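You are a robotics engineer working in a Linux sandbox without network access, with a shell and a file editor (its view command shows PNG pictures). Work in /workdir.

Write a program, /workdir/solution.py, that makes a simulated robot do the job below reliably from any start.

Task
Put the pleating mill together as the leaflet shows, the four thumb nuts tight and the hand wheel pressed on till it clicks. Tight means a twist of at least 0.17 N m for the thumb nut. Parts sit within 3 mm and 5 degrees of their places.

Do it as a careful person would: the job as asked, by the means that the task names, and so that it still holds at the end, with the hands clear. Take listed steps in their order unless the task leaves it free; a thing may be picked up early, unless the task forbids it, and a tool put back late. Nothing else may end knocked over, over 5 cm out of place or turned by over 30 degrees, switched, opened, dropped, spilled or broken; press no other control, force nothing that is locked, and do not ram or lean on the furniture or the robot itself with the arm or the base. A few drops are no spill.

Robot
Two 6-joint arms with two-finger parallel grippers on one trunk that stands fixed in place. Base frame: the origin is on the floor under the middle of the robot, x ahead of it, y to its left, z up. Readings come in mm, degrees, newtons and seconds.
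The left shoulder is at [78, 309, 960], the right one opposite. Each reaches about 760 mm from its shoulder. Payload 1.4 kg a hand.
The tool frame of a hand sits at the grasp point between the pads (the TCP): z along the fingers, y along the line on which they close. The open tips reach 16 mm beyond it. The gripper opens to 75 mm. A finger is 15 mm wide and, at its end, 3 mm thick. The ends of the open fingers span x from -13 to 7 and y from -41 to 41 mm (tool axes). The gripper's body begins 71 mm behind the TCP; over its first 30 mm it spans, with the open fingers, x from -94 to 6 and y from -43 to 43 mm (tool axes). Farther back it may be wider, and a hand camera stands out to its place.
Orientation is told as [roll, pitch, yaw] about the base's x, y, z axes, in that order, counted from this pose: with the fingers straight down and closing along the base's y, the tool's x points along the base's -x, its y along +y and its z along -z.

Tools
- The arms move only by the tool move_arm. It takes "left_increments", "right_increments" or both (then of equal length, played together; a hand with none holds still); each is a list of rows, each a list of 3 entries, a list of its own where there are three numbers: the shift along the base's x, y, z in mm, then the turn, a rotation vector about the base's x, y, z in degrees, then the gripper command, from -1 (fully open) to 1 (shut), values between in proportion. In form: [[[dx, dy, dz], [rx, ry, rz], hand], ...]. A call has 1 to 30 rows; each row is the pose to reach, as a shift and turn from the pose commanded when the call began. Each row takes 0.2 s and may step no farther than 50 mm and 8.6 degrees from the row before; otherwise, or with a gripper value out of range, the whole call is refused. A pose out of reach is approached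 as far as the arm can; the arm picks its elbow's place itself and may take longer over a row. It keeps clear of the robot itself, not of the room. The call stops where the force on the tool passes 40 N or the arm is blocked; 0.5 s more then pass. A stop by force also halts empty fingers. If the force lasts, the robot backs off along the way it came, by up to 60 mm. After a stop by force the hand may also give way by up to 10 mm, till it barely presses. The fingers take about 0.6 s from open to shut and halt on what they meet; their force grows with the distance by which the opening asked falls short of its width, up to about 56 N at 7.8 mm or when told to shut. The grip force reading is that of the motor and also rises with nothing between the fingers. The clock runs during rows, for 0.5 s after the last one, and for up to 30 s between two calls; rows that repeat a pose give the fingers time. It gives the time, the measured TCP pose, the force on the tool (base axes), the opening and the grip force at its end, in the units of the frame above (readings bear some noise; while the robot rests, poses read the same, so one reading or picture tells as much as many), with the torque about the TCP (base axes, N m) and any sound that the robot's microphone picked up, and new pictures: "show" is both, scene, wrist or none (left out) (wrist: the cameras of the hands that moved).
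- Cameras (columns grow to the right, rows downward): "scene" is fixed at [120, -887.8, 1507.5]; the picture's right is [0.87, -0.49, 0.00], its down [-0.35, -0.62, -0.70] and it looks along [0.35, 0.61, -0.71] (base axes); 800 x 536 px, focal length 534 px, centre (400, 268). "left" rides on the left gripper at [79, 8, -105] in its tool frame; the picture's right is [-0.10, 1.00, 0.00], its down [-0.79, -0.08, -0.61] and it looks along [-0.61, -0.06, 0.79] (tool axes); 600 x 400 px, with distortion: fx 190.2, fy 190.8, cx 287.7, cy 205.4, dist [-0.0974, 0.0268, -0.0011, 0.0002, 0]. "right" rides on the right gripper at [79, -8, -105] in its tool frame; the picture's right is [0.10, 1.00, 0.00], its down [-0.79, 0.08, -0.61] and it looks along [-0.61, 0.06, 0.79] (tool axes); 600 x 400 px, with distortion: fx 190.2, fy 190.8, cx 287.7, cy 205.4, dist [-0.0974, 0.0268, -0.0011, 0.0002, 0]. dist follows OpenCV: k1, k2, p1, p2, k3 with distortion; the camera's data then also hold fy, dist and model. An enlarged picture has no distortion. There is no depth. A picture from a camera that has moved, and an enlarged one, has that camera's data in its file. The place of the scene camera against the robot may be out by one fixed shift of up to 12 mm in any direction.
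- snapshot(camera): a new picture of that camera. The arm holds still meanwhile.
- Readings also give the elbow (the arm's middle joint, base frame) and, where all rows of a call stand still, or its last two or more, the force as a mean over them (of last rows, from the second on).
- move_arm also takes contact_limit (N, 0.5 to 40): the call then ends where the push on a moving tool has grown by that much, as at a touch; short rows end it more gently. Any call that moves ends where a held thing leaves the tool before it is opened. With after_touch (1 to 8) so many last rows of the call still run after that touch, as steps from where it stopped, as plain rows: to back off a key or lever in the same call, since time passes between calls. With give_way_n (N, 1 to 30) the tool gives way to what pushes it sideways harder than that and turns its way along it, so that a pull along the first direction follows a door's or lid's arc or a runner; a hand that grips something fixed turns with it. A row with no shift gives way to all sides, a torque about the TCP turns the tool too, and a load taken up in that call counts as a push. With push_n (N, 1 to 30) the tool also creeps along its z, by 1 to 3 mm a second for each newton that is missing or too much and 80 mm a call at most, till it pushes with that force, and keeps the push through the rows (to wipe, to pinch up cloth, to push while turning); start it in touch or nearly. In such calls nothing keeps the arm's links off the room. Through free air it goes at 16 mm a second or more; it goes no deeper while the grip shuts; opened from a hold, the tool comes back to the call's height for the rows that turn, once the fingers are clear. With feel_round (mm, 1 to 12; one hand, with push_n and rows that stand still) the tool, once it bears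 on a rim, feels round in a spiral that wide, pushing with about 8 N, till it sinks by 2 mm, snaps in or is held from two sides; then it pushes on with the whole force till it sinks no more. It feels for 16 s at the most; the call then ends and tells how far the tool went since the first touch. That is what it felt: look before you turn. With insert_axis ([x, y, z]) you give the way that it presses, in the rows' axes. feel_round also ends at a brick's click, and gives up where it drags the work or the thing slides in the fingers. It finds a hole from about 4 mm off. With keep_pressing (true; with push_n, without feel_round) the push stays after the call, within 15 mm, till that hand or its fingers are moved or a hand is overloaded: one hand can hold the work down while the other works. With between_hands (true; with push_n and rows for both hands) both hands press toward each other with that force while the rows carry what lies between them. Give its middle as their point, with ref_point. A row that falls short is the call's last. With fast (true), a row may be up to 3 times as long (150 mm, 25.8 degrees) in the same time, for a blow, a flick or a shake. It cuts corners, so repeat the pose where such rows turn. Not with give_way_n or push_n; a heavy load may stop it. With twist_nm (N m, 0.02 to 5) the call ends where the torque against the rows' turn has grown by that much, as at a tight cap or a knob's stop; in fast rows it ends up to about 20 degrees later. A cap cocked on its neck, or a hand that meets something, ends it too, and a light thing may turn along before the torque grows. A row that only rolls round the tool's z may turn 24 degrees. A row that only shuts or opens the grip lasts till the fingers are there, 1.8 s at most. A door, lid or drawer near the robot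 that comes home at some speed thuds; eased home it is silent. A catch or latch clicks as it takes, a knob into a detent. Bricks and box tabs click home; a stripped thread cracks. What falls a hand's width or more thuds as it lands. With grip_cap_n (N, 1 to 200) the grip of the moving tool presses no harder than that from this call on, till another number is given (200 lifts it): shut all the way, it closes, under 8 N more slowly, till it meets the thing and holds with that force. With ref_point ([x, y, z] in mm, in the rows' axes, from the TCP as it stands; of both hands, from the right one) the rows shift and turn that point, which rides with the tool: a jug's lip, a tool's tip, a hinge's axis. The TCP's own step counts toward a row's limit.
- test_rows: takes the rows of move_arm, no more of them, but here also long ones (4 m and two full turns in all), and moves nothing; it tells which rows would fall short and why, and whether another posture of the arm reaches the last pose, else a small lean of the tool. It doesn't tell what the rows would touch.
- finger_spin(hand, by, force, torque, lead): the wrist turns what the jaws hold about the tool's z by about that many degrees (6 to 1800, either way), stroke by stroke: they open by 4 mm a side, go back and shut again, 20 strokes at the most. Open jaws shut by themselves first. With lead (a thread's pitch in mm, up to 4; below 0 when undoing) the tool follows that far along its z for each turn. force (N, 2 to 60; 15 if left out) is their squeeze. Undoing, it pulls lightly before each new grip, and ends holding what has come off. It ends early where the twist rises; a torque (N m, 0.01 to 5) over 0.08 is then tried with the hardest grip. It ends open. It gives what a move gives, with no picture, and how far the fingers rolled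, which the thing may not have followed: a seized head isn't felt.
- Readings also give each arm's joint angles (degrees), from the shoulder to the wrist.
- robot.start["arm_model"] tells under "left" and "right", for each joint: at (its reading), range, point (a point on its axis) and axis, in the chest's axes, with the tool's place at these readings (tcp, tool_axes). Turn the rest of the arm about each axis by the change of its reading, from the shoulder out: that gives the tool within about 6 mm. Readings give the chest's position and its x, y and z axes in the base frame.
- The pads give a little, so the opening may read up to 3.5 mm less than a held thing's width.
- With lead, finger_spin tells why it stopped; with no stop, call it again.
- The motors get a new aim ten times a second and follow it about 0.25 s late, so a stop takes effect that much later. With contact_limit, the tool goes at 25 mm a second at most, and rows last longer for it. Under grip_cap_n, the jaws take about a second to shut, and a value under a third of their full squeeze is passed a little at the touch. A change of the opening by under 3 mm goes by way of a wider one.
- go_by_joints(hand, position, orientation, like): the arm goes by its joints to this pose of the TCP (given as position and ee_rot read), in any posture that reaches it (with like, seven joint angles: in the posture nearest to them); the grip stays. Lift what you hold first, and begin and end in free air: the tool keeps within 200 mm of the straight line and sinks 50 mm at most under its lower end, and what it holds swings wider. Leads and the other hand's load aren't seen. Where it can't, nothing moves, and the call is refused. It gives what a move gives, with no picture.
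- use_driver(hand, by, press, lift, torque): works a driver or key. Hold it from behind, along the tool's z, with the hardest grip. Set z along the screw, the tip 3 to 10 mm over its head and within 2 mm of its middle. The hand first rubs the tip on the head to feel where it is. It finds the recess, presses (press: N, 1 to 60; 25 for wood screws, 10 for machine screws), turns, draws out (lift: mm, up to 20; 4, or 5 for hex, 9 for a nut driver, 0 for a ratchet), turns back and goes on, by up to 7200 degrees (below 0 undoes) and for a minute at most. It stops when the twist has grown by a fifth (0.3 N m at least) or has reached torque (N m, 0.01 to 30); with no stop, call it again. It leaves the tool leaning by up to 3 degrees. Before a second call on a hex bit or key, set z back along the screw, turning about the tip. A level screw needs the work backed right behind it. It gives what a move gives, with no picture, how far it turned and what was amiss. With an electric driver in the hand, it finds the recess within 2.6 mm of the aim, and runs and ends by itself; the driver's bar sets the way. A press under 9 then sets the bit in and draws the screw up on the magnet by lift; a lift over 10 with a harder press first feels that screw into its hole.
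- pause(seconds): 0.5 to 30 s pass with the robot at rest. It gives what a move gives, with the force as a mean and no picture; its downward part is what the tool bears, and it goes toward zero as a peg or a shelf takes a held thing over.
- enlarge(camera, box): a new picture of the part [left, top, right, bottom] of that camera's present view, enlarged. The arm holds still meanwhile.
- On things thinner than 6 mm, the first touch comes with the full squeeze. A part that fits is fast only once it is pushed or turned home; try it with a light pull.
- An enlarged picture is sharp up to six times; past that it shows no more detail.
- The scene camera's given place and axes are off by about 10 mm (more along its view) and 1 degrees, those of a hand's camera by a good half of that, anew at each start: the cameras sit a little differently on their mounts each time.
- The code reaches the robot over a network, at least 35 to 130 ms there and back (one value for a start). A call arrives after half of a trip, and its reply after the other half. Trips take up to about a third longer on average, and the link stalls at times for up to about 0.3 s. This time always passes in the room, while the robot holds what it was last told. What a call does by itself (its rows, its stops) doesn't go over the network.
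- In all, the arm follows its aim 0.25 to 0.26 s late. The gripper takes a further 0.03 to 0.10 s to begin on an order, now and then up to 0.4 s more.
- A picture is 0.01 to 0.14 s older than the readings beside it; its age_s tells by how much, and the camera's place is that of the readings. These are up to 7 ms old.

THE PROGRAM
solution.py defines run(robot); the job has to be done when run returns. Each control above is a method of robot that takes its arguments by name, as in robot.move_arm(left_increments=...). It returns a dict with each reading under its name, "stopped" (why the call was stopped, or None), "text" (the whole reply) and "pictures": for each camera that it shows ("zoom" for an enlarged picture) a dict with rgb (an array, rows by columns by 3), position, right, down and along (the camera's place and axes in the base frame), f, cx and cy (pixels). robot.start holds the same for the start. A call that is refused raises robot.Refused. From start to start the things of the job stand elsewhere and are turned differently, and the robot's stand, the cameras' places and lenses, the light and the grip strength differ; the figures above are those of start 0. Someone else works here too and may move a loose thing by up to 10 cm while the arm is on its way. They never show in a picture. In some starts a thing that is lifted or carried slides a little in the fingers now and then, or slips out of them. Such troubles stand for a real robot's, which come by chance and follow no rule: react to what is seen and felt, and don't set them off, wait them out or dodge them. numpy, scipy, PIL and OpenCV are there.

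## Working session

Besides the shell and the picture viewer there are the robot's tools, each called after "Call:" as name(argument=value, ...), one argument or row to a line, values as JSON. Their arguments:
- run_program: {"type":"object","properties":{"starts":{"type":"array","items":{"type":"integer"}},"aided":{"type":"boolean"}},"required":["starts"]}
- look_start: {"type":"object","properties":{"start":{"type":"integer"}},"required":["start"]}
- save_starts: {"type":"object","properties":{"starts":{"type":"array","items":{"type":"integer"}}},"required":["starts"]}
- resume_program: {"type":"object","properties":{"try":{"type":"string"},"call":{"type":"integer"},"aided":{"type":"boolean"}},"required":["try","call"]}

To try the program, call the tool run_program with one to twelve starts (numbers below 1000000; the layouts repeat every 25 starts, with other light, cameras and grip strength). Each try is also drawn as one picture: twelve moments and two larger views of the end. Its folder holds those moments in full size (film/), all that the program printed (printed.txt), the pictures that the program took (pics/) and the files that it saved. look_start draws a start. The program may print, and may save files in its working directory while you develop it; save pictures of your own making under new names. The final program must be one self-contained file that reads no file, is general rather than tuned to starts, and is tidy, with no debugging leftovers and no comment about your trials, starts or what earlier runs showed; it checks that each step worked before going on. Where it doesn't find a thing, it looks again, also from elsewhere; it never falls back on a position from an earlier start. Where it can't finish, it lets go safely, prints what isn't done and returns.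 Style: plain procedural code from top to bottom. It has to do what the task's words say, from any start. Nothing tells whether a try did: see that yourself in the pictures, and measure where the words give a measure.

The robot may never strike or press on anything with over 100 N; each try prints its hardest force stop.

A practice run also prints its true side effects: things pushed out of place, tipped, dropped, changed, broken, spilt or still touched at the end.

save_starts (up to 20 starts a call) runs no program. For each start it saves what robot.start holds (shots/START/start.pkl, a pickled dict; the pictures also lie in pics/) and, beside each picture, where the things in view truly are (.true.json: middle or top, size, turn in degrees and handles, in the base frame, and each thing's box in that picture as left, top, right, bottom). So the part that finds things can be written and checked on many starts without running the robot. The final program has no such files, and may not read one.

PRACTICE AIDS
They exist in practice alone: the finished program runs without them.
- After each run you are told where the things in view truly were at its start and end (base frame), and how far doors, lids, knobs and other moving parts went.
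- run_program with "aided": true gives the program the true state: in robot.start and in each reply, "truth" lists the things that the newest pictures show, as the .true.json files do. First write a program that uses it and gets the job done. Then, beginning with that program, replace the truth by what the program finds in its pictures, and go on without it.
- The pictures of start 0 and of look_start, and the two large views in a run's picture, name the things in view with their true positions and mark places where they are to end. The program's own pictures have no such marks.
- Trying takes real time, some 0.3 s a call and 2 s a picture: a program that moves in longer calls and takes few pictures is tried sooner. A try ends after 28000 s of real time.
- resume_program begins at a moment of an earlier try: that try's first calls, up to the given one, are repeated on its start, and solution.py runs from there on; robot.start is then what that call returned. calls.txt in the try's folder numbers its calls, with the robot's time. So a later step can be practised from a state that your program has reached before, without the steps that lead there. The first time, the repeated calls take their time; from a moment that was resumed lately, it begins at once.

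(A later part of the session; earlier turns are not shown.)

```bash
cd /workdir; cat src/i_handling.py
```

```text
# ---------------------------------------------------------------- picking up and putting down

WEIGHTS = {'steel roller': 3.0, 'brass roller': 3.3, 'cheek': 1.4, 'pressure bar': 1.0, 'top plate': 1.0, 'feed block': 0.7}
UP = np.array([0, 0, 1.0])
AIMS = [(0, 0), (0.8, 0), (-0.7, 0), (0.4, 0.8), (0.4, -0.8), (1.5, 0), (-1.4, 0), (0, 1.5), (0, -1.5)]


def miss_of(hand, T, out=UP):
    """How far the tool, or the underside of what it holds, is aside of the line along out on which it would be with the tool at T."""
    held, points = arms[hand]['held'], np.zeros((1, 3))
    if held is not None:
        corners = SHAPES[held['kind']]['corners']
        points = apply(held['grip'], corners * [0.7, 0.7, 0])
    return norm(np.cross(apply(tool_pose(hand), points) - apply(T, points), out)).max()


def come_down(hand, T, tolerance, out=UP):
    """Comes to T from above and always from the same side, so that friction and play act alike each time.

    The joints stick and slip, so it tries till the readings are near enough."""
    above = shifted(raised(hand, T, 7), out * [7, 7, 0])
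    above = chain(hand, joints_for(hand, above)[0] + np.array([0.55, 0, 0, 0, 0.5, 0.5]) * out[2])[0]
    for attempt in range(6):
        path = straight(aimed_pose(hand), above) + [between(above, T, share) for share in [0, *eased(3, 2)]]
        stopped, along = follow(hand, path, trust=1 / (attempt + 1.3)), (tool_pose(hand) - T)[:3, 3] @ out
        say('  down', (tool_pose(hand) - T)[:3, 3], miss_of(hand, T, out))  # dev
        if stopped or miss_of(hand, T, out) < tolerance * (1 + 0.15 * attempt) and abs(along) < max(1.8 + 0.3 * attempt, tolerance / 2):
            break
    arms[hand]['told'] = None
    return stopped


def sink(hand, height, pace, **options):
    """Goes straight down from there till the tool is at this height."""
    T = aimed_pose(hand)
    return move(hand, [shifted(T, [0, 0, height - T[2, 3]])], pace, trust=0, **options)


def let_arm_rest(hand):
    if room_to_move(hand, tool_pose(hand)) < 45:
        wait(0.7)


def forget(thing):
    say('forget', thing['kind'], thing['T'][:3, 3])  # dev
    job['last seen'] = thing['T'][:3, 3]
    job['things'] = [other for other in job['things'] if other is not thing]


def recheck(view, thing, reach):
    """Brings a loose part's pose up to date, or forgets the part if it is gone. Gives how far it lay from where it was expected."""
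    others, before = solids(others_than(thing)), thing['T']
    if share_in_sight(view, SHAPES[thing['kind']], before, others) < 0.5:
        return 0
    T, score = search_near(view, thing['kind'], before, others, reach)
    say('recheck', thing['kind'], offset(before, T), score, np.array(job['why']))  # dev
    if score < (0.23 if reach > 6 else 0.12):
        forget(thing)
        return np.inf
    thing['T'] = T
    return norm(corners_of(thing) - apply(before, SHAPES[thing['kind']]['corners'])).max()


def is_clear(hand, T, opening, things, floor=TABLE):
    return room_to_move(hand, T) > -3 and headroom(T, hand_points(hand, opening), height_maps(things), floor=floor)[0, 0] > -1


def way_out(T):
    """The steepest direction along the pads."""
    return unit(np.array([0, 0, 1]) - T[2, 1] * T[:3, 1])


def is_holding(hand):
    held = arms[hand]['held']
    return held is not None and max(held['width'] - 5, 0.7) < opening_of(hand) < held['width'] + 4


def held_solid(hand):
    held = arms[hand]['held']
    return SHAPES[held['kind']], tool_pose(hand) @ held['grip']


def held_pose(view, held, reach):
    """How the part sits between the pads, sought within reach of where it was, and the share of its edges seen there."""
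    shape, tool, others = SHAPES[held['kind']], view['tool'], solids(others_than())
    T, R = tool @ held['grip'], np.kron(np.eye(2), held['grip'][:3, :3])
    swivel = 0.0 if held['kind'] == 'hand wheel' and reach < 5 else 1.0
    spread = [reach, 0.4, reach, 1, 0.2 + 1.3 * reach * swivel, 1] if reach else [0.7, 0.2, 0.7, 0.3, 0.1 + swivel, 0.3]
    if reach:
        poses = [tool @ pose([0, 0, 6], ry(angle)) @ pose([0, 0, -6]) @ held['grip'] for angle in span(0.37 * reach ** 2 * swivel, 3)]
        T, _ = best_match(view, shape, poses, grid(span(reach, 1.0), [0], span(reach, 1.0)) @ tool[:3, :3].T, others, slack=3)
    T, share, _ = fit_shape([view], shape, T, R.T @ np.diag(1 / np.square(spread)) @ R, others, (7, 6, 5, 4, 3, 2.5, 2, 2), tool @ held['grip'])
    say('held', reach, offset(inv(held['grip']), inv(T) @ tool), share)  # dev
    return inv(tool) @ T, share


def fit_held(hand, view):
    """Brings the held part's place in the hand up to date, and tells whether it was seen.

    It is sought farther off if it fits worse than before; the more it would have swivelled, the better it has to fit there."""
    held = arms[hand]['held']
    grip, share = held_pose(view, held, 0 if held['share'] else 4)
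    for reach, usual in ((4, 0.8), (10, 0.7)):
        if share < max(usual * held['share'], 0.3):
            other, better = held_pose(view, held, reach)
            if better > share + max(0.06, 0.012 * distance(other, held['grip'])[1]):
                grip, share = other, better
    if share > 0.2:
        held.update(grip=grip, share=max(share, 0.9 * held['share']))
    return share > 0.2


def look_at_held(hand):
    shape, T = held_solid(hand)
    return look_at(hand, arms[hand]['held']['kind'], T, 8)


def pick(plan):
    """Takes up the part as planned. Gives False where things are not as expected, so that it is planned anew."""
    hand, thing, opening = plan['hand'], plan['thing'], plan['openings'][0]
    relative = inv(thing['T']) @ plan['tools'][0]
    if travel(hand, raised(hand, plan['tools'][0], 50), opening):
        return False
    let_arm_rest(hand)
    view = look_at(hand, thing['kind'], thing['T'], 40)
    if recheck(view, thing, 12) > 14:
        return False
    for other in others_than(thing):
        if other['state'] == 'loose' and norm(other['T'][:2, 3] - thing['T'][:2, 3]) < 70:
            recheck(view, other, 12)
    T = thing['T'] @ relative
    if not is_clear(hand, T, opening, others_than(thing), table_under(thing)):
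        return False
    near = shifted(T, 10 * way_out(T))
    above = inv(thing['T']) @ raised(hand, near, max(corners_of(thing)[:, 2].max() + 19 - near[2, 3], 1))
    near = inv(thing['T']) @ near
    if come_down(hand, thing['T'] @ above, 9) or recheck(look_at(hand, thing['kind'], thing['T']), thing, 4) > 6:
        return False
    if miss_of(hand, thing['T'] @ above) > 0.9 and come_down(hand, thing['T'] @ above, 0.9):
        return False
    T = thing['T'] @ relative
    stopped = move(hand, [thing['T'] @ near, T], 6)
    say('at grasp', offset(T, tool_pose(hand)), job['reply'][hand + '_force'])  # dev
    if not stopped:
        set_opening(hand, plan['width'] - 11)
        grip = inv(plan['grasp']) if plan.get('askew') else inv(tool_pose(hand)) @ T @ inv(plan['grasp'])
        grip = pose(grip[:3, 3] * [1, 0, 1] + inv(plan['grasp'])[:3, 3] * [0, 1, 0], plan['grasp'][:3, :3].T)
        arms[hand]['held'] = thing
        thing.update(state='held', grip=grip, planned=grip, width=plan['width'], share=0)
        say('shut', opening_of(hand), job['reply'][hand + '_grasp_force'])  # dev
    if stopped or not is_holding(hand):
        let_go(hand, opening, 'loose')
        return False
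    T, weight = tool_pose(hand), np.array([0, 0, -WEIGHTS.get(thing['kind'], 0.0)])
    follow(hand, [T] + straight(T, raised(hand, T, 28), 9), load=(weight, apply(grip, SHAPES[thing['kind']]['corners'].mean(0))))
    say('lifted', (tool_pose(hand) - T)[:3, 3])  # dev
    return is_holding(hand) and fit_held(hand, look_at_held(hand))


def let_go(hand, opening, state):
    """Opens the fingers and takes them up and away."""
    thing, T = arms[hand]['held'], tool_pose(hand)
    if thing is not None:
        thing.update(T=T @ thing['grip'], state=state)
    arms[hand]['held'] = None
    follow(hand, [T] * 3, [arms[hand]['opening'], opening, opening], load=NO_LOAD)
    say('opened', (tool_pose(hand) - T)[:3, 3])  # dev
    T = shifted(T, 12 * way_out(T))
    move(hand, [T, raised(hand, T, 25)], step=12)


def put_down(hand, T, opening):
    """Sets the held part down on the table in the pose T."""
    held = arms[hand]['held']
    if travel(hand, raised(hand, T @ inv(held['grip']), 30)) or not is_holding(hand) or not fit_held(hand, look_at_held(hand)):
        return
    goal = T @ inv(held['grip'])
    goal = shifted(goal, [0, 0, np.clip(-headroom(goal, hand_points(hand, opening), height_maps([]), floor=TABLE)[0, 0], 0, 8)])
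    if room_to_move(hand, goal) < -3:
        return
    come_down(hand, shifted(goal, [0, 0, 6]), 9)
    sink(hand, goal[2, 3], 2.5)
    say('put', offset(goal, tool_pose(hand)))  # dev
    let_go(hand, opening, 'loose')
    held.update(T=settled(held['kind'], pose([*held['T'][:2, 3], T[2, 3]], T[:3, :3])), relays=held.get('relays', 0) + 1, shunned=[])


def set_aside(hand):
    """Frees the hand after something went amiss: what it still holds goes onto the table, and what it has lost is forgotten."""
    held = arms[hand]['held']
    wait(1.0)
    if is_holding(hand) and fit_held(hand, look_at_held(hand)):
        grasp = inv(held['grip'])[None], np.array([held['width']]), np.zeros(1)
        sites = [table_site(held, {hand}, up) for up in [UPRIGHT] + FALLEN.get(held['kind'], [])]
        for site in [dict(pick_site(held), shunned=[])] * (held['kind'] in ON_RACK) + sites:
            plan = best_grasp(hand, grasp, [dict(site, poses=[shifted(T, [0, 0, 8]) for T in site['poses']])])
            if plan:
                put_down(hand, site['poses'][plan['choices'][0]], plan['openings'][0])
                break
    if arms[hand]['held'] is None:
        return
    if is_holding(hand):
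        x, y = free_places(held, {hand})[0]
        T = pose([x, y, TABLE], tool_turn(bearing(hand, [x, y]), 20))
        travel(hand, shifted(T, [0, 0, 2 - headroom(T, load_points(hand), height_maps([]))[0, 0]]))
    else:
        arms[hand]['load'] = NO_LOAD
    let_go(hand, min(held['width'] + 14, FULL_OPENING), 'loose')
    forget(held)


def hover(plan):
    """Takes the hand to where it sees the part that is to be pushed; gives the reason if it was stopped."""
    hand, start = plan['hand'], plan['tools'][0]
    say('PUSH', plan['thing']['kind'], hand, plan['shift'], start[:3, 3], tilt_of(start), room_to_move(hand, start), plan['cost'], plan['dip'])  # dev
    stopped = travel(hand, shifted(raised(hand, start, corners_of(plan['thing'])[:, 2].max() + 34 - start[2, 3]), plan['shift']), 30)
    wait(0.7)
    return stopped


def push(plan, moved):
    """Pushes a part with the closed finger tips as planned; it has turned out to lie that far from where it was thought to."""
    hand, (start, end) = plan['hand'], (shifted(T, moved) for T in plan['tools'])
    move(hand, [raised(hand, start, corners_of(plan['thing'])[:, 2].max() + 26 - start[2, 3])], opening=0)
    come_down(hand, shifted(start, [0, 0, plan['dip']]), 2.5)
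    move(hand, [start, end], 3, trust=0)
    say('pushed', (tool_pose(hand) - end)[:3, 3])  # dev
    move(hand, [shifted(end, 10 * unit(-plan['shift']))], 3)
    move(hand, [raised(hand, tool_pose(hand), 45)], 12)


def rake(plan):
    """Draws a part that cannot be gripped where it lies toward the arm; it is sought anew afterward."""
    thing, before = plan['thing'], plan['thing']['T']
    if not hover(plan) and recheck(look_at(plan['hand'], thing['kind'], before, 30), thing, 12) < 14:
        push(plan, (thing['T'] - before)[:3, 3])
        thing['T'] = shifted(thing['T'], plan['shift'])
        forget(thing)


# ---------------------------------------------------------------- putting parts into the mill

def mill_parts():
    return [(SHAPES[thing['kind']], thing['seat']) for thing in job['things'] if thing['state'] == 'placed']


def fit_mill(views, mill, others):
    """The mill's pose as it appears in these views, of which the last shows all of it, and how well it fits."""
    whole = joined([(SHAPES['base'], np.eye(4))] + mill_parts())
    for reach, step, slack in ((4, 1.0, 2), (12, 1.5, 3)):
        T, _ = best_match(views[-1], whole, [mill], grid(span(reach, step), span(reach, step), span(reach / 2, 2)), others, slack)
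        T, share, _ = fit_shape(views[-1:], whole, T, [3, 3, 3, 0.6, 0.6, 0.6], others, (6, 5, 4, 3, 2, 2))
        if share > 0.35:
            break
    before = T  # dev
    others = others + [(shape, T @ seat) for shape, seat in mill_parts()]
    T, fine, count = fit_shape(views, SHAPES['base'], T, [0.5, 0.5, 0.5, 0.2, 0.2, 0.2], others, (4, 3, 2.5, 2, 2))
    say('mill', offset(mill, T), share, offset(before, T)[:3], fine, count)  # dev
    return T if share > 0.25 else mill


def look_at_mill(hand, mill):
    return look(hand, apply(mill, SHAPES['base']['corners']), 0)


def sight(hand, mill):
    """Looks at the held part and the mill together; gives the mill's pose as it appears from here, or None if the part is not seen."""
    shape, T = held_solid(hand)
    corners = apply(T, shape['corners'])
    views = [look(hand, np.vstack([corners, corners - [0, 0, 15]]), 10), look_at_mill(hand, mill)]
    return fit_mill(views, mill, [held_solid(hand)]) if fit_held(hand, views[0]) else None


def approach(hand, place):
    """Carries the held part to this place in the mill's frame; gives the mill's pose as it appears there, or None."""
    if travel(hand, job['mill'] @ place @ inv(arms[hand]['held']['grip'])) or not is_holding(hand):
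        return None
    let_arm_rest(hand)
    return sight(hand, job['mill'])


def place_for(hand, place, leeway=0):
    """This place in the mill's frame, raised within the leeway if the part has slid so that the hand would not fit there; or None."""
    held = arms[hand]['held']
    shift, angle = distance(inv(held['grip']), inv(held['planned']))
    for height in np.arange(0, max(leeway, 1), 1.5) if shift > 1.5 or angle > 3 else ():
        if is_clear(hand, job['mill'] @ shifted(place, [0, 0, height]) @ inv(held['grip']), held['opening'], others_than()):
            return shifted(place, [0, 0, height])
    return place if shift < 4 and angle < 5 else None


def line_up(hand, place, mill, out=UP):
    """Brings the held part to this place in the mill's frame, by sight; gives the mill's pose as it appears there, or None."""
    held = arms[hand]['held']
    for _ in range(3):
        if come_down(hand, mill @ place @ inv(held['grip']), 9, out) or not is_holding(hand):
            return None
        mill = sight(hand, mill)
        if mill is None:
            return None
        goal = mill @ place @ inv(held['grip'])
        say('line up', offset(mill @ place, tool_pose(hand) @ held['grip']), miss_of(hand, goal, out))  # dev
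        if miss_of(hand, goal, out) < 4:
            break
    if miss_of(hand, goal, out) > 0.9:
        come_down(hand, goal, 0.8, out)
    return mill


def lower(hand, seat, height, pace):
    """Lowers the held part to this height over its seat, unless something holds it up; gives the height that it has come to."""
    grip, start = arms[hand]['held']['grip'], aimed_pose(hand)[2, 3]
    level = (seat @ inv(grip))[2, 3]
    for z in np.linspace(start, level + height, int(abs(start - level - height) / 36) + 2)[1:]:
        stopped = sink(hand, z, pace)
        say('lower', z - level, offset(seat, tool_pose(hand) @ grip), job['reply'][hand + '_force'])  # dev
        if stopped or tool_pose(hand)[2, 3] > z + 9:
            break
    return tool_pose(hand)[2, 3] - level


def rock_down(hand, seat, height, push, aside):
    """Rocks the held part and rubs it round a little while it is pushed down; gives the height that it has come to."""
    grip, (weight, point), T = arms[hand]['held']['grip'], arms[hand]['load'], tool_pose(hand)
    part, path = T @ grip, []
    for angle, z in zip(range(0, 1080, 60), np.minimum(np.arange(18) / 8, 1) * (seat[2, 3] + height - part[2, 3])):
        swing = min(angle / 240, 1, (1020 - angle) / 180)
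        path.append(pose(part[:3, 3] + rz(0.65 * angle) @ [aside * swing, 0, z], turn(rz(angle) @ [2.5 * swing, 0, 0]) @ part[:3, :3]) @ inv(grip))
    follow(hand, path, load=(weight + [0, 0, push], point))
    follow(hand, [tool_pose(hand)] * 2, load=(weight, point))
    say('rocked', push, offset(seat, tool_pose(hand) @ grip))  # dev
    return (tool_pose(hand) @ grip)[2, 3] - seat[2, 3]


def thread_on(hand, planned, mill):
    """Lowers the held part onto its posts or pins or into its slots, till they guide it. Gives the mill's pose as it appears, or None."""
    held = arms[hand]['held']
    for x, y in AIMS:
        place = place_for(hand, planned, ENTRIES[held['kind']][2] - 2 - (planned - held['seat'])[2, 3])
        if place is None:
            return None
        entry, guided = np.array(ENTRIES[held['kind']])[::2] - (place - held['seat'])[2, 3]
        mill = line_up(hand, shifted(place, [x, y, max(entry, 0) + 3]), mill)
        if mill is None:
            return None
        reached = lower(hand, mill @ place, max(entry - 9, -1.5), 2.2)
        if reached > max(entry - 3.5, guided, 4):
            reached = rock_down(hand, mill @ place, entry - 7, 0, 4.5)
        if reached < entry - 3.5 and entry > 7.5:
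            reached = lower(hand, mill @ place, -1.5, 6)
        if max(4, guided) < reached < entry - 3.5:
            reached = rock_down(hand, mill @ place, max(reached - 20, -1.5), 2, 2)
            reached = lower(hand, mill @ place, -1.5, 6)
        if reached < max(4, guided):
            seen = sight(hand, mill)
            miss = offset((mill if seen is None else seen) @ place, tool_pose(hand) @ held['grip'])
            say('IN', held['kind'], miss, seen is not None, (place - held['seat'])[2, 3])  # dev
            if seen is not None and norm(miss[:2]) < 3.5 and miss[2] < max(4, guided) + 2 and norm(miss[3:]) < 8:
                held['place'] = place
                return seen
        if reached < entry - 3.5:
            move(hand, [shifted(tool_pose(hand), [0, 0, max(entry, 0) + 3 - reached])], 6)
    return None


def lay_in(hand, place, mill):
    """Sets the tray's front edge down in the pocket, rubs it in between the side walls and lets go. Gives the mill's pose as it appears, or None."""
    held, edge, path = arms[hand]['held'], pose([-25, 0, 0]), [0]
    mill = None if mill is None or place_for(hand, place) is None else line_up(hand, shifted(place, [0, 0, 9]), mill)
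    if mill is None:
        return None
    for aside in (4, 6, 9, 0):
        move(hand, [mill @ shifted(place, [-3, y, -3]) @ inv(held['grip']) for y in path], 2.2, trust=0)
        seen = sight(hand, mill)
        mill = mill if seen is None else seen
        miss = (inv(mill) @ tool_pose(hand) @ held['grip'] @ edge - place @ edge)[:3, 3]
        say('lay', np.array(path), miss, offset(mill @ place, tool_pose(hand) @ held['grip'])[3:], (place @ edge)[0, 3])  # dev
        if miss[2] < 1.7:
            break
        path = [-np.copysign(aside, miss[1]), 0]
    let_go(hand, held['opening'] + 2, 'loose')
    return mill


def place_in_mill(hand, thing, mill):
    """Looks how a part that was let go lies against its seat; gives the mill's pose, the offset and how well the picture bears that out."""
    kind, shape, seat = thing['kind'], SHAPES[thing['kind']], thing['seat']
    wait(0.5)
    views = [look_at(hand, kind, mill @ seat), look_at_mill(hand, mill)]
    mill = fit_mill(views, mill, [(shape, mill @ seat)])
    others = [(SHAPES['base'], mill)] + [(other, mill @ place) for other, place in mill_parts()]
    if kind == 'tray':
        moves, spread = grid(span(13, 1.5) + 7.5, span(9, 1.5), [0]) @ mill[:3, :3].T, [4, 4, 2, 3, 3, 4]
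        groups = [[nudged(mill @ seat, [0, 0, 2.5 * bool(a or b), a, b, c]) for c in (-5, 0, 5)] for a, b in grid([-5, 0, 5], [-6, 0, 6])]
        starts = [mill @ seat] + [best_match(views[0], shape, poses, moves, others, 3)[0] for poses in groups]
    else:
        out = np.array([0, -1, 0]) if kind == 'hand wheel' else UP
        moves, spread = np.outer(np.arange(-2, ENTRIES[kind][0] + 3, 0.7), mill[:3, :3] @ out), [*0.3 + 2.7 * np.abs(out), 0.5, 0.5, 0.3]
        starts = [best_match(views[0], shape, [mill @ seat], moves, others, 3)[0]]
    T, share, count = max((fit_shape(views[:1], shape, T, spread, others, (6, 5, 4, 3, 2, 2)) for T in starts), key=lambda fit: fit[1])
    say('SITS', kind, offset(mill @ seat, T), share, count)  # dev
    return mill, offset(mill @ seat, T), share


def homing_plan(hand, tray, miss):
    """How to push the tray, which lies that far off its seat, forward and off a side wall on which it leans; or None."""
    ahead, aside, plans = max(miss[0], 0), miss[1] + 0.5 * miss[3], []
    turns = grid(bearing(hand, tray['T'][:3, 3]) + span(40, 20), np.arange(8, 56, 4), span(120, 15))
    for more in (0.5, 2, 4):
        way = job['mill'][:3, :3] @ unit(np.array([-ahead - more, -aside, 0]))
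        plan = push_plan(hand, tray, way, np.hypot(ahead, miss[1]) + 5.5, tray['T'][2, 3] + 13, turns)
        plans.append(plan and dict(plan, cost=plan['cost'] + 1.5 * more))
    return cheapest(plans)


def seat_tray(hand, place):
    """Lays the held tray into the back of its pocket and pushes it home with the finger tips, each time that two looks agree on how it lies."""
    tray, plan = arms[hand]['held'], None
    mill = lay_in(hand, place, approach(hand, shifted(place, [0, 0, 15])))
    for attempt in range(20 * (mill is not None)):
        mill, miss, share = place_in_mill(hand, tray, mill)
        if share < 0.2 or norm(miss[:2]) < 2.8 and miss[2] < 1.7 and norm(miss[3:]) < 3.5:
            return count_as_placed(tray, share)
        found = nudged(tray['seat'], miss)
        if plan and distance(job['mill'] @ found, tray['T'])[0] < 2.5:
            push(plan, (mill @ found - tray['T'])[:3, 3])
            plan = None
            continue
        tray['T'] = job['mill'] @ found
        plan = homing_plan(hand, tray, miss)
        if plan is None or hover(plan):
            break
    return False


def insert(hand, place):
    """Threads the held part on, lets it go and sees that it sits; if it sticks, it is rocked down."""
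    held = arms[hand]['held']
    kind, seat = held['kind'], held['seat']
    mill = approach(hand, shifted(place, [0, 0, max(seat[2, 3] + ENTRIES[kind][0] - place[2, 3], 0) + 10]))
    mill = None if mill is None else thread_on(hand, place, mill)
    if mill is None:
        return False
    for attempt in range(3):
        let_go(hand, held['opening'], 'held')
        mill, miss, share = place_in_mill(hand, held, mill)
        if share < 0.2 or attempt == 2 or miss[2] < max(5.5 if 'roller' in kind else 2.2, (held['place'] - seat)[2, 3]):
            break
        T = mill @ shifted(seat, [0, 0, miss[2]]) @ inv(held['grip'])
        come_down(hand, shifted(T, 14 * way_out(T)), 1.5)
        move(hand, [T], 6)
        set_opening(hand, held['width'] - 11)
        arms[hand]['held'] = held
        say('again', offset(T, tool_pose(hand)), opening_of(hand))  # dev
        rock_down(hand, mill @ held['place'], -3, 2, 2)
    return count_as_placed(held, share)


def count_as_placed(thing, share):
    """Takes the part as placed, unless too little of it was seen in its seat and it is found on the table instead."""
    thing.update(T=job['mill'] @ thing['seat'], state='placed')
    if share < 0.2:
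        forget(thing)
        survey(True, job.pop('last seen'))
        if thing['kind'] not in missing_kinds():
            return False
        job['things'].append(thing)
    return True
```

```bash
cd /workdir; ls runs/045_start327 | head -20; grep -v ' down \| mill \| held ' runs/045_start327/say.txt | cut -c1-190 | grep -n 'pressure\|PUSH\|push\|forget\|ASIDE\|STOP\|!!\|shut\|lifted\|put' | tail -60
```

```text
calls.txt
film
film.png
log.pkl
pics
printed.txt
say.txt
solution.py
266: 822 c467 v184 forget pressure bar [ 577.59 -416.75  735.01]
267: 827 c470 v185 candidate pressure bar [ 574.   -418.85  725.97] 0.36
268: 827 c471 v186 confirm pressure bar [ 595.31 -420.73  725.96] (0, 0, 1) 8.92 0.13 [0.07 0.48 0.8 ]
269: 827 c471 v186 candidate pressure bar [ 568.11 -341.    735.03] 0.23
270: 827 c472 v187 confirm pressure bar [ 566.13 -341.33  735.07] (0, 1, 0) -176.58 0.29 [0.32 0.74 0.89]
271: 827 c472 v187 candidate pressure bar [ 596.14 -413.1   735.02] 0.20
272: 827 c473 v188 confirm pressure bar [ 596.9  -425.18  735.01] (0, 1, 0) -176.45 0.19 [0.49 0.27 0.89]
273: 834 c476 v189 candidate pressure bar [ 569.6  -416.92  734.97] 0.50
274: 834 c477 v190 confirm pressure bar [ 570.34 -428.71  734.97] (0, 1, 0) -176.07 0.44 [0.52 0.56 0.9 ]
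275: 834 c477 v190 PLAN pressure bar right False 26.60 70.00 [ 0.   14.94 12.4 ] [(array([ 566.27, -417.94,  749.92]), 36, 105), (array([374.65, -59.1 , 739.85]), 34, 38)] [75. 75.]
277: 855 c486 v192 shut 58.60 0.00
279: 859 c488 v192 PLAN pressure bar right False 25.80 70.00 [ 0.   11.85 15.61] [(array([ 562.63, -414.96,  746.42]), 52, 111), (array([383.14, -58.2 , 741.8 ]), 18, 44)] [75. 75.]
280: 864 c490 v193 recheck pressure bar [ -3.74  -1.21 -13.2   -0.01 -16.15  -0.04] 0.11 [0.22 0.57 0.53]
281: 864 c490 v193 forget pressure bar [ 574.4  -425.19  734.54]
282: 868 c493 v194 candidate pressure bar [ 565.56 -343.04  735.01] 0.38
283: 868 c494 v195 confirm pressure bar [ 565.54 -343.24  735.02] (0, 1, 0) -176.80 0.38 [0.43 0.59 0.9 ]
284: 868 c494 v195 PLAN pressure bar right False 26.93 70.00 [ 0.   12.44 12.4 ] [(array([ 561.6 , -332.41,  747.47]), 36, 111), (array([381.21, -56.8 , 738.99]), 34, 27)] [75. 75.]
286: 884 c501 v197 shut 58.70 0.00
288: 888 c503 v197 PLAN pressure bar right False 26.34 70.00 [ 0.   12.44 12.4 ] [(array([ 561.29, -335.74,  747.2 ]), 36, 134), (array([381.21, -56.8 , 738.99]), 34, 27)] [75. 75.]
289: 893 c505 v198 recheck pressure bar [  7.84   0.09  -2.49   0.05 -11.24   0.01] 0.07 [0.07 0.71 0.9 ]
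290: 893 c505 v198 forget pressure bar [ 571.63 -341.85  734.76]
291: 898 c508 v199 candidate pressure bar [ 566.88 -342.19  735.  ] 0.34
292: 898 c509 v200 confirm pressure bar [ 566.75 -342.08  735.  ] (0, 1, 0) -176.69 0.30 [0.59 0.35 0.86]
293: 898 c509 v200 candidate pressure bar [ 580.6  -341.37  735.05] 0.28
294: 898 c510 v201 confirm pressure bar [ 584.35 -330.75  726.09] (0, 0, 1) 3.38 0.24 [0.31 0.29 0.85]
295: 898 c510 v201 candidate pressure bar [ 570.22 -407.62  734.97] 0.19
296: 898 c511 v202 confirm pressure bar [ 572.16 -428.62  734.97] (0, 1, 0) -174.42 0.18 [0.41 0.32 0.83]
297: 905 c514 v203 candidate pressure bar [ 569.66 -417.4   734.98] 0.51
298: 905 c515 v204 confirm pressure bar [ 577.96 -416.91  735.03] (0, 1, 0) 3.71 0.37 [0.02 0.32 0.87]
299: 905 c515 v204 PLAN pressure bar right False 26.61 70.00 [ 0.   14.94 12.4 ] [(array([ 575.35, -428.13,  749.96]), 36, 45), (array([374.65, -59.1 , 739.85]), 34, 38)] [75. 75.]
300: 915 c518 v205 recheck pressure bar [-7.09  0.26  1.    0.   -0.55 -0.  ] 0.24 [0.24 0.6  0.99]
301: 918 c520 v206 recheck pressure bar [ 0.32 -2.44 -1.56  0.    0.31 -0.08] 0.15 [0.16 0.57 1.  ]
303: 925 c524 v206 shut 58.70 0.00
305: 929 c526 v206 PLAN pressure bar right False 24.30 70.00 [ 0.   15.21 11.89] [(array([ 569.46, -428.57,  750.77]), 48, 69), (array([383.14, -53.78, 739.45]), 22, 31)] [75. 75.]
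306: 933 c528 v207 recheck pressure bar [  0.17  -0.15 -16.31   0.01   2.04  -0.02] 0.09 [0.1  0.76 0.96]
307: 933 c528 v207 forget pressure bar [ 577.56 -419.69  735.66]
308: 938 c531 v208 candidate pressure bar [ 573.65 -419.01  725.96] 0.35
309: 938 c532 v209 confirm pressure bar [ 578.31 -423.85  725.96] (0, 0, 1) 3.68 0.11 [0.08 0.48 0.8 ]
310: 938 c532 v209 candidate pressure bar [ 565.9  -341.15  734.96] 0.32
311: 938 c533 v210 confirm pressure bar [ 565.7  -342.04  734.96] (0, 1, 0) -176.76 0.29 [0.34 0.76 0.89]
312: 938 c533 v210 candidate pressure bar [ 595.95 -412.88  735.01] 0.21
313: 938 c534 v211 confirm pressure bar [ 596.46 -424.89  735.  ] (0, 1, 0) -176.26 0.20 [0.5  0.27 0.9 ]
314: 945 c537 v212 candidate pressure bar [ 569.81 -417.3   734.97] 0.47
315: 945 c538 v213 confirm pressure bar [ 570.54 -429.17  734.97] (0, 1, 0) -175.91 0.40 [0.47 0.56 0.91]
316: 945 c538 v213 PLAN pressure bar right False 26.60 70.00 [ 0.   14.94 12.4 ] [(array([ 566.44, -418.41,  749.92]), 36, 105), (array([374.65, -59.1 , 739.85]), 34, 38)] [75. 75.]
318: 959 c544 v215 shut 58.70 0.00
320: 963 c546 v215 PLAN pressure bar right False 25.76 70.00 [ 0.   11.85 15.61] [(array([ 563.11, -416.72,  746.05]), 52, 111), (array([383.14, -58.2 , 741.8 ]), 18, 44)] [75. 75.]
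321: 968 c548 v216 recheck pressure bar [ -4.67   0.43 -12.6    0.01  -9.14  -0.05] 0.10 [0.19 0.67 0.53]
322: 968 c548 v216 forget pressure bar [ 574.81 -426.96  734.12]
323: 972 c551 v217 candidate pressure bar [ 565.12 -342.85  734.96] 0.40
324: 972 c552 v218 confirm pressure bar [ 565.19 -342.96  734.97] (0, 1, 0) -176.57 0.35 [0.39 0.59 0.9 ]
325: 972 c552 v218 PLAN pressure bar right False 26.93 70.00 [ 0.   12.44 12.4 ] [(array([ 561.21, -332.16,  747.41]), 36, 112), (array([381.21, -56.8 , 738.99]), 34, 27)] [75. 75.]
327: 991 c560 v220 shut 58.80 0.00
329: 994 c562 v220 PLAN pressure bar right False 26.92 70.00 [ 0.   17.44 12.4 ] [(array([ 561.41, -334.73,  749.63]), 36, 133), (array([372.62, -57.93, 740.7 ]), 34, 39)] [75. 75.]
330: 999 c564 v221 recheck pressure bar [  4.     0.12  -8.44  -0.   -13.52  -0.09] 0.07 [0.08 0.67 0.89]
331: 999 c564 v221 forget pressure bar [ 571.7  -340.71  732.11]
332:1003 c567 v222 candidate pressure bar [ 566.9  -341.96  734.99] 0.38
333:1003 c568 v223 confirm pressure bar [ 566.63 -341.89  734.98] (0, 1, 0) -176.70 0.36 [0.56 0.47 0.82]
334:1003 c568 v223 PLAN pressure bar right False 26.93 70.00 [ 0.   12.44 12.4 ] [(array([ 562.67, -331.07,  747.43]), 36, 110), (array([381.21, -56.8 , 738.99]), 34, 27)] [75. 75.]
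336:1028 c578 v225 shut 58.50 0.20
```

```bash
cd /workdir; grep '!!' runs/045_start21/say.txt | cut -c1-200; cat dev/hooks.py; cat dev/show.py
```

```text
 435 c249 v100 !! move_arm stopped in row 11 (left hand): the force on the tool passed its limit at 43 N (the readings are from after the stop); the commanded pose is now the measured one None
1115 c672 v239 !! move_arm stopped in row 9 (right hand): the torque grew by the amount asked; the commanded pose is now the measured one None
1126 c680 v241 !! move_arm stopped in row 3 (right hand): the torque grew by the amount asked; the commanded pose is now the measured one None
1268 c756 v258 !! move_arm stopped in row 15 (right hand): the torque grew by the amount asked; the commanded pose is now the measured one None
1280 c764 v260 !! move_arm stopped in row 4 (right hand): the torque grew by the amount asked; the commanded pose is now the measured one None
1288 c772 v262 !! move_arm stopped in row 4 (right hand): the torque grew by the amount asked; the commanded pose is now the measured one None
1448 c859 v285 !! move_arm stopped in row 21 (right hand): the torque grew by the amount asked; the commanded pose is now the measured one None
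1463 c867 v287 !! move_arm stopped in row 4 (right hand): the torque grew by the amount asked; the commanded pose is now the measured one None
1644 c962 v308 !! move_arm stopped in row 3 (right hand): the torque grew by the amount asked; the commanded pose is now the measured one None
1652 c970 v310 !! move_arm stopped in row 6 (right hand): the torque grew by the amount asked; the commanded pose is now the measured one None
1661 c978 v312 !! move_arm stopped in row 7 (right hand): the torque grew by the amount asked; the commanded pose is now the measured one None
1670 c986 v314 !! move_arm stopped in row 7 (right hand): the torque grew by the amount asked; the commanded pose is now the measured one None
1679 c994 v316 !! move_arm stopped in row 7 (right hand): the torque grew by the amount asked; the commanded pose is now the measured one None


# ---- development hooks
import pickle, time, traceback, copy, base64, zlib
np.set_printoptions(precision=2, suppress=True, linewidth=200)
LOG = {'views': [], 'states': {}, 'calls': []}
_T0 = time.time()
_SAY = open('say.txt', 'w')
def say(*a):
    print('%4.0f c%d v%d' % (job['reply']['t'], len(LOG['calls']) + LOG.get('first', 0), len(LOG['views'])), *[('%.2f' % x if isinstance(x, (float, np.floating)) else x) for x in a], file=_SAY, flush=True)
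def _slim(x):
    if isinstance(x, dict): return {k: _slim(v) for k, v in x.items() if k not in ('robot', 'last', 'pictures', 'tone', 'hsv', 'strength', 'hand', 'text', 'truth', 'arm_model') and not (k == 'rgb' and 'dist' not in x)}
    if isinstance(x, list): return [_slim(v) for v in x]
    return copy.deepcopy(x)
def mark(name):
    n = len(LOG['calls']) + LOG.get('first', 0)
    slim = {h: dict({k: v for k, v in a.items() if k != 'skin'}, lens=dict(a['lens'], rgb=np.zeros((400, 600, 0), 'u1'))) for h, a in arms.items()}
    LOG['states'][n] = (name, pickle.dumps((slim, {k: (_slim(v) if k == 'reply' else v) for k, v in job.items() if k not in ('robot', 'last', 'doubtful')})))
    say('MARK', name)
    pickle.dump(LOG, open('log.pkl', 'wb'))
class _Robot:
    def __init__(self, robot):
        self._r, self.start, self.Refused = robot, robot.start, robot.Refused
    def __getattr__(self, name):
        def call(**k):
            reply = getattr(self._r, name)(**k)
            LOG['calls'].append((name, dict(k), _slim(reply), reply.get('text')))
            if name != 'enlarge' and (reply.get('stopped') or reply.get('heard')): say('!!', name, reply.get('stopped'), reply.get('heard'))
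            return reply
        return call
_enlarged = enlarged
def enlarged(hand, box):
    v = _enlarged(hand, box)
    m = {k: v[k] for k in ('T', 'f', 'cx', 'cy', 'by', 'joints', 'opening', 'tool')}
    m.update(t=job['reply']['t'], n=len(LOG['views']), truth=job['last'].get('truth'), drift=v['drift'], things=copy.deepcopy(job.get('things', [])), held=copy.deepcopy(arms[hand]['held']), mill=job.get('mill'), fits=[])
    LOG['views'].append(m); v['n'] = m['n']
    return v
_fit_shape = fit_shape
def fit_shape(views, shape, T, *a, **k):
    r = _fit_shape(views, shape, T, *a, **k)
    name = [n for n, s in SHAPES.items() if s is shape]
    for v in views:
        if name and 'n' in v: LOG['views'][v['n']]['fits'].append((name[0], r[0], r[1], T))
    return r
_run = run
def run(robot):
    robot = _Robot(robot)
    try:
        if 'RESUME' in globals():
            a, j = pickle.loads(zlib.decompress(base64.b64decode(RESUME[1])))
            arms.update(a); job.update(j); job['robot'] = robot; LOG['first'] = RESUME[0]
            resumed()
        else:
            _run(robot)
    except Exception:
        traceback.print_exc(); traceback.print_exc(file=_SAY)
    LOG.update(arms=arms, job={k: v for k, v in job.items() if k not in ('robot', 'reply', 'last', 'doubtful')})
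    pickle.dump(LOG, open('log.pkl', 'wb'))
    print('wall %.0f cpu %.0f views %d' % (time.time() - _T0, time.process_time(), len(LOG['views'])))
    _SAY.close()
"""python dev/show.py RUN n n n ... [raw] : views with the last fits drawn (v numbers as in say.txt, i.e. 1-based)"""
exec(open('/workdir/dev/dv.py').read())
d=glob.glob('/workdir/runs/%s*'%sys.argv[1])[0]; L=load_run(d); ims=[]
for a in sys.argv[2:]:
    if not a.isdigit(): continue
    v=get_view(L,int(a)-1); last={}
    for name,T,s,T0 in v.get('fits',[]): last[name]=T
    img=draw(v,[] if 'raw' in sys.argv else [(SHAPES[k],T) for k,T in last.items()],sc=2)
    cv2.putText(img,a,(8,40),0,1.3,(255,0,0),3); ims.append(img)
n=len(ims); save(ims,1 if n==1 else 2 if n<=4 else 3,W=(1000,660) if n==1 else (660,440) if n<=4 else (480,320))
```

```bash
cd /workdir; grep -v ' down \| mill \| held ' runs/045_start327/say.txt | cut -c1-190 | sed -n '1,75p'
```

```text
   3 c3 v2 mount left [-1.24  3.86 -2.4   0.39 -0.36 -0.72] 0.86
   6 c6 v4 mount right [ 0.43 -3.63  3.26  0.45  0.03  0.28] 0.87
  10 c9 v5 base 0.63 (array([ 519.7 , -176.22,  739.38]), array([-1.12, -2.34,  2.78]))
  14 c12 v6 sighting right 0.62 [-2.76 -2.89 -0.16 -0.47 -0.09 -0.4 ]
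  19 c15 v7 sighting right 0.61 [-1.16 -1.65 -2.56 -0.36  0.48 -0.3 ]
  27 c18 v8 sighting right 0.60 [ 0.47  1.19  1.81  0.43 -0.05 -0.07]
  34 c21 v9 sighting right 0.52 [-0.69  0.45 -0.18  0.25 -0.05  0.02]
  40 c24 v10 sighting right 0.63 [ 1.18  0.1   0.71 -0.12  0.06  0.2 ]
  49 c28 v11 sighting left 0.46 [  6.63 -34.35  33.9   -7.81  -5.23   1.48]
  56 c31 v12 sighting left 0.64 [-1.06  2.74  7.96  1.76  1.23  0.03]
  64 c34 v13 sighting left 0.60 [-0.94  0.97 -0.67  0.32  1.29  0.02]
  73 c37 v14 sighting left 0.59 [ 1.25  1.37  3.15  0.56 -0.11  0.23]
  78 c40 v15 sighting left 0.62 [1.35 2.78 1.94 0.79 0.37 0.23]
  89 c44 v16 candidate rack [ 554.02 -377.74  720.25] 0.47
  89 c45 v17 confirm rack [ 552.28 -376.87  720.82] (0, 0, 1) 3.97 0.46 [0.46 0.89 0.99]
  89 c45 v17 candidate spring [456.89 -38.09 720.07] 0.72
  89 c46 v18 confirm spring [456.74 -38.42 720.18] (0, 0, 1) -0.00 0.51 [0.51 1.   1.  ]
  89 c46 v18 candidate spring [529.66  99.58 720.04] 0.42
  89 c47 v19 confirm spring [529.21  98.83 720.19] (0, 0, 1) 0.00 0.54 [0.54 1.   1.  ]
  89 c47 v19 candidate side guide [626.99  -8.95 719.85] 0.68
  89 c48 v20 confirm side guide [627.04  -9.14 719.63] (0, 0, 1) 109.88 0.58 [0.58 1.   1.  ]
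  89 c48 v20 candidate pressure bar [703.08 -90.72 719.88] 0.66
  89 c49 v21 confirm pressure bar [703.78 -91.19 719.61] (0, 0, 1) 105.49 0.52 [0.52 1.   1.  ]
  89 c49 v21 candidate feed block [481.82  33.16 719.68] 0.75
  89 c50 v22 confirm feed block [481.99  33.28 718.99] (0, 0, 1) 130.34 0.77 [0.77 1.   1.  ]
  89 c50 v22 candidate thumb nut [546.57 -68.01 720.01] 0.74
  89 c51 v23 confirm thumb nut [546.81 -68.43 719.97] (0, 0, 1) 0.00 0.52 [0.52 1.   1.  ]
 102 c54 v24 candidate tray [ 600.89 -593.6   720.02] 0.44
 102 c55 v25 confirm tray [ 598.71 -593.45  719.23] (0, 0, 1) 167.83 0.43 [0.43 1.   1.  ]
 102 c55 v25 candidate thumb nut [ 623.82 -487.59  719.97] 0.76
 102 c56 v26 confirm thumb nut [ 624.38 -488.01  720.  ] (0, 0, 1) 0.00 0.46 [0.46 1.   1.  ]
 110 c59 v27 candidate top plate [ 407.29 -565.51  720.34] 0.80
 110 c60 v28 confirm top plate [ 407.31 -565.64  720.4 ] (0, 0, 1) 62.19 0.80 [0.8 1.  1. ]
 110 c60 v28 candidate thumb nut [ 400.16 -321.43  719.97] 0.81
 110 c61 v29 confirm thumb nut [ 400.18 -321.63  719.91] (0, 0, 1) -0.00 0.56 [0.56 1.   1.  ]
 110 c61 v29 candidate thumb nut [ 359.67 -405.78  720.1 ] 0.78
 110 c62 v30 confirm thumb nut [ 359.36 -405.9   720.26] (0, 0, 1) -0.00 0.53 [0.53 1.   1.  ]
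 110 c62 v30 candidate cheek [ 354.75 -254.05  719.72] 0.43
 110 c63 v31 confirm cheek [ 355.15 -253.43  718.72] (0, 0, 1) 3.85 0.76 [0.9  1.   0.84]
 119 c66 v32 candidate spring [384.74   5.08 720.08] 0.79
 119 c67 v33 confirm spring [384.32   4.72 720.12] (0, 0, 1) -0.00 0.46 [0.46 1.   1.  ]
 119 c67 v33 candidate spring [343.13  88.63 720.04] 0.46
 119 c68 v34 confirm spring [343.09  88.39 720.07] (0, 0, 1) 0.00 0.43 [0.43 1.   1.  ]
 119 c68 v34 candidate side guide [479.96 208.56 720.05] 0.37
 119 c69 v35 confirm side guide [480.06 208.7  719.9 ] (0, 0, 1) 146.76 0.63 [0.63 1.   1.  ]
 119 c69 v35 candidate pressure bar [ 349.11 -162.61  719.83] 0.73
 119 c70 v36 confirm pressure bar [ 349.03 -162.59  719.57] (0, 0, 1) 136.93 0.65 [0.65 1.   1.  ]
 119 c70 v36 candidate cheek [395.77 -62.24 719.66] 0.83
 119 c71 v37 confirm cheek [395.81 -62.19 719.06] (0, 0, 1) 149.55 0.88 [1.   1.   0.88]
 119 c71 v37 early feed block [481.99  33.28] 5.61 5.61
 119 c71 v37 early side guide [627.04  -9.14] 14.94 14.94
 119 c71 v37 early pressure bar [703.78 -91.19] 26.39 None
 119 c71 v37 PLAN pressure bar right False 26.39 70.00 [ 0.   -5.89 18.21] [(array([698.12, -92.77, 737.82]), 48, 9), (array([ 505.45, -502.48,  738.21]), 48, 105)] [75. 75.]
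 144 c74 v38 recheck pressure bar [-0.77 -4.03 -2.59 -0.04  0.02  0.27] 0.59 [0.59 1.   1.  ]
 144 c74 v38 PUSH pressure bar right [-61.86 -19.97   0.  ] [724.76 -82.24 733.24] 52.00 14.28 -10.12 1.66
 162 c77 v39 recheck pressure bar [ 0.28 -0.89 -0.68 -0.01  0.02 -0.47] 0.64 [0.64 1.   1.  ]
 175 c81 v39 pushed [5.41 1.92 7.72]
 178 c83 v39 forget pressure bar [ 646.79 -110.31  716.33]
 184 c86 v40 candidate pressure bar [678.23 -96.8  719.99] 0.60
 184 c87 v41 confirm pressure bar [679.03 -96.3  719.15] (0, 0, 1) 108.04 0.50 [0.39 1.   0.77]
 184 c87 v41 early pressure bar [679.03 -96.3 ] 26.77 28.85
 184 c87 v41 early spring [456.74 -38.42] 5.60 5.60
 184 c87 v41 early thumb nut [546.81 -68.43] 7.28 7.28
 184 c87 v41 MARK cheek
 184 c87 v41 PLAN cheek right True 4.08 18.00 [-12.53   0.    49.15] [(array([385.07, -55.95, 768.24]), 12, 95), (array([ 495.24, -138.19,  780.15]), 12, 70)] [38. 26.]
 199 c89 v42 recheck cheek [-0.07 -2.37  0.83 -0.04  0.08  0.09] 0.91 [1.   1.   0.91]
 199 c89 v42 recheck spring [ 2.28  4.26  0.01  0.01 -0.01  0.  ] 0.83 [0.83 1.   1.  ]
 199 c89 v42 recheck spring [ 0.91  2.28  1.54 -0.   -0.01  0.  ] 0.69 [0.69 1.   1.  ]
 202 c91 v43 recheck cheek [-1.63  0.37  0.32 -0.03  0.01 -0.28] 0.94 [1.   1.   0.94]
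 207 c93 v43 at grasp [ 0.35  0.44  0.55 -0.04  0.09 -0.34] [-2.8, -2.2, 2.2]
 208 c94 v43 shut 17.60 53.00
 210 c95 v43 lifted [ 0.51 -1.07 28.06]
 218 c103 v48 line up [-1.4   0.51 -2.37 -0.13  0.21  0.17] 1.53
 227 c107 v48 lower 93.00 [ 0.04 -0.04 95.13  0.07  0.12  0.01] [-0.7, 0.3, -0.6]
 229 c108 v48 lower 61.50 [-0.57  0.81 63.91  0.07  0.13  0.21] [0.8, 1.1, 0.1]
```

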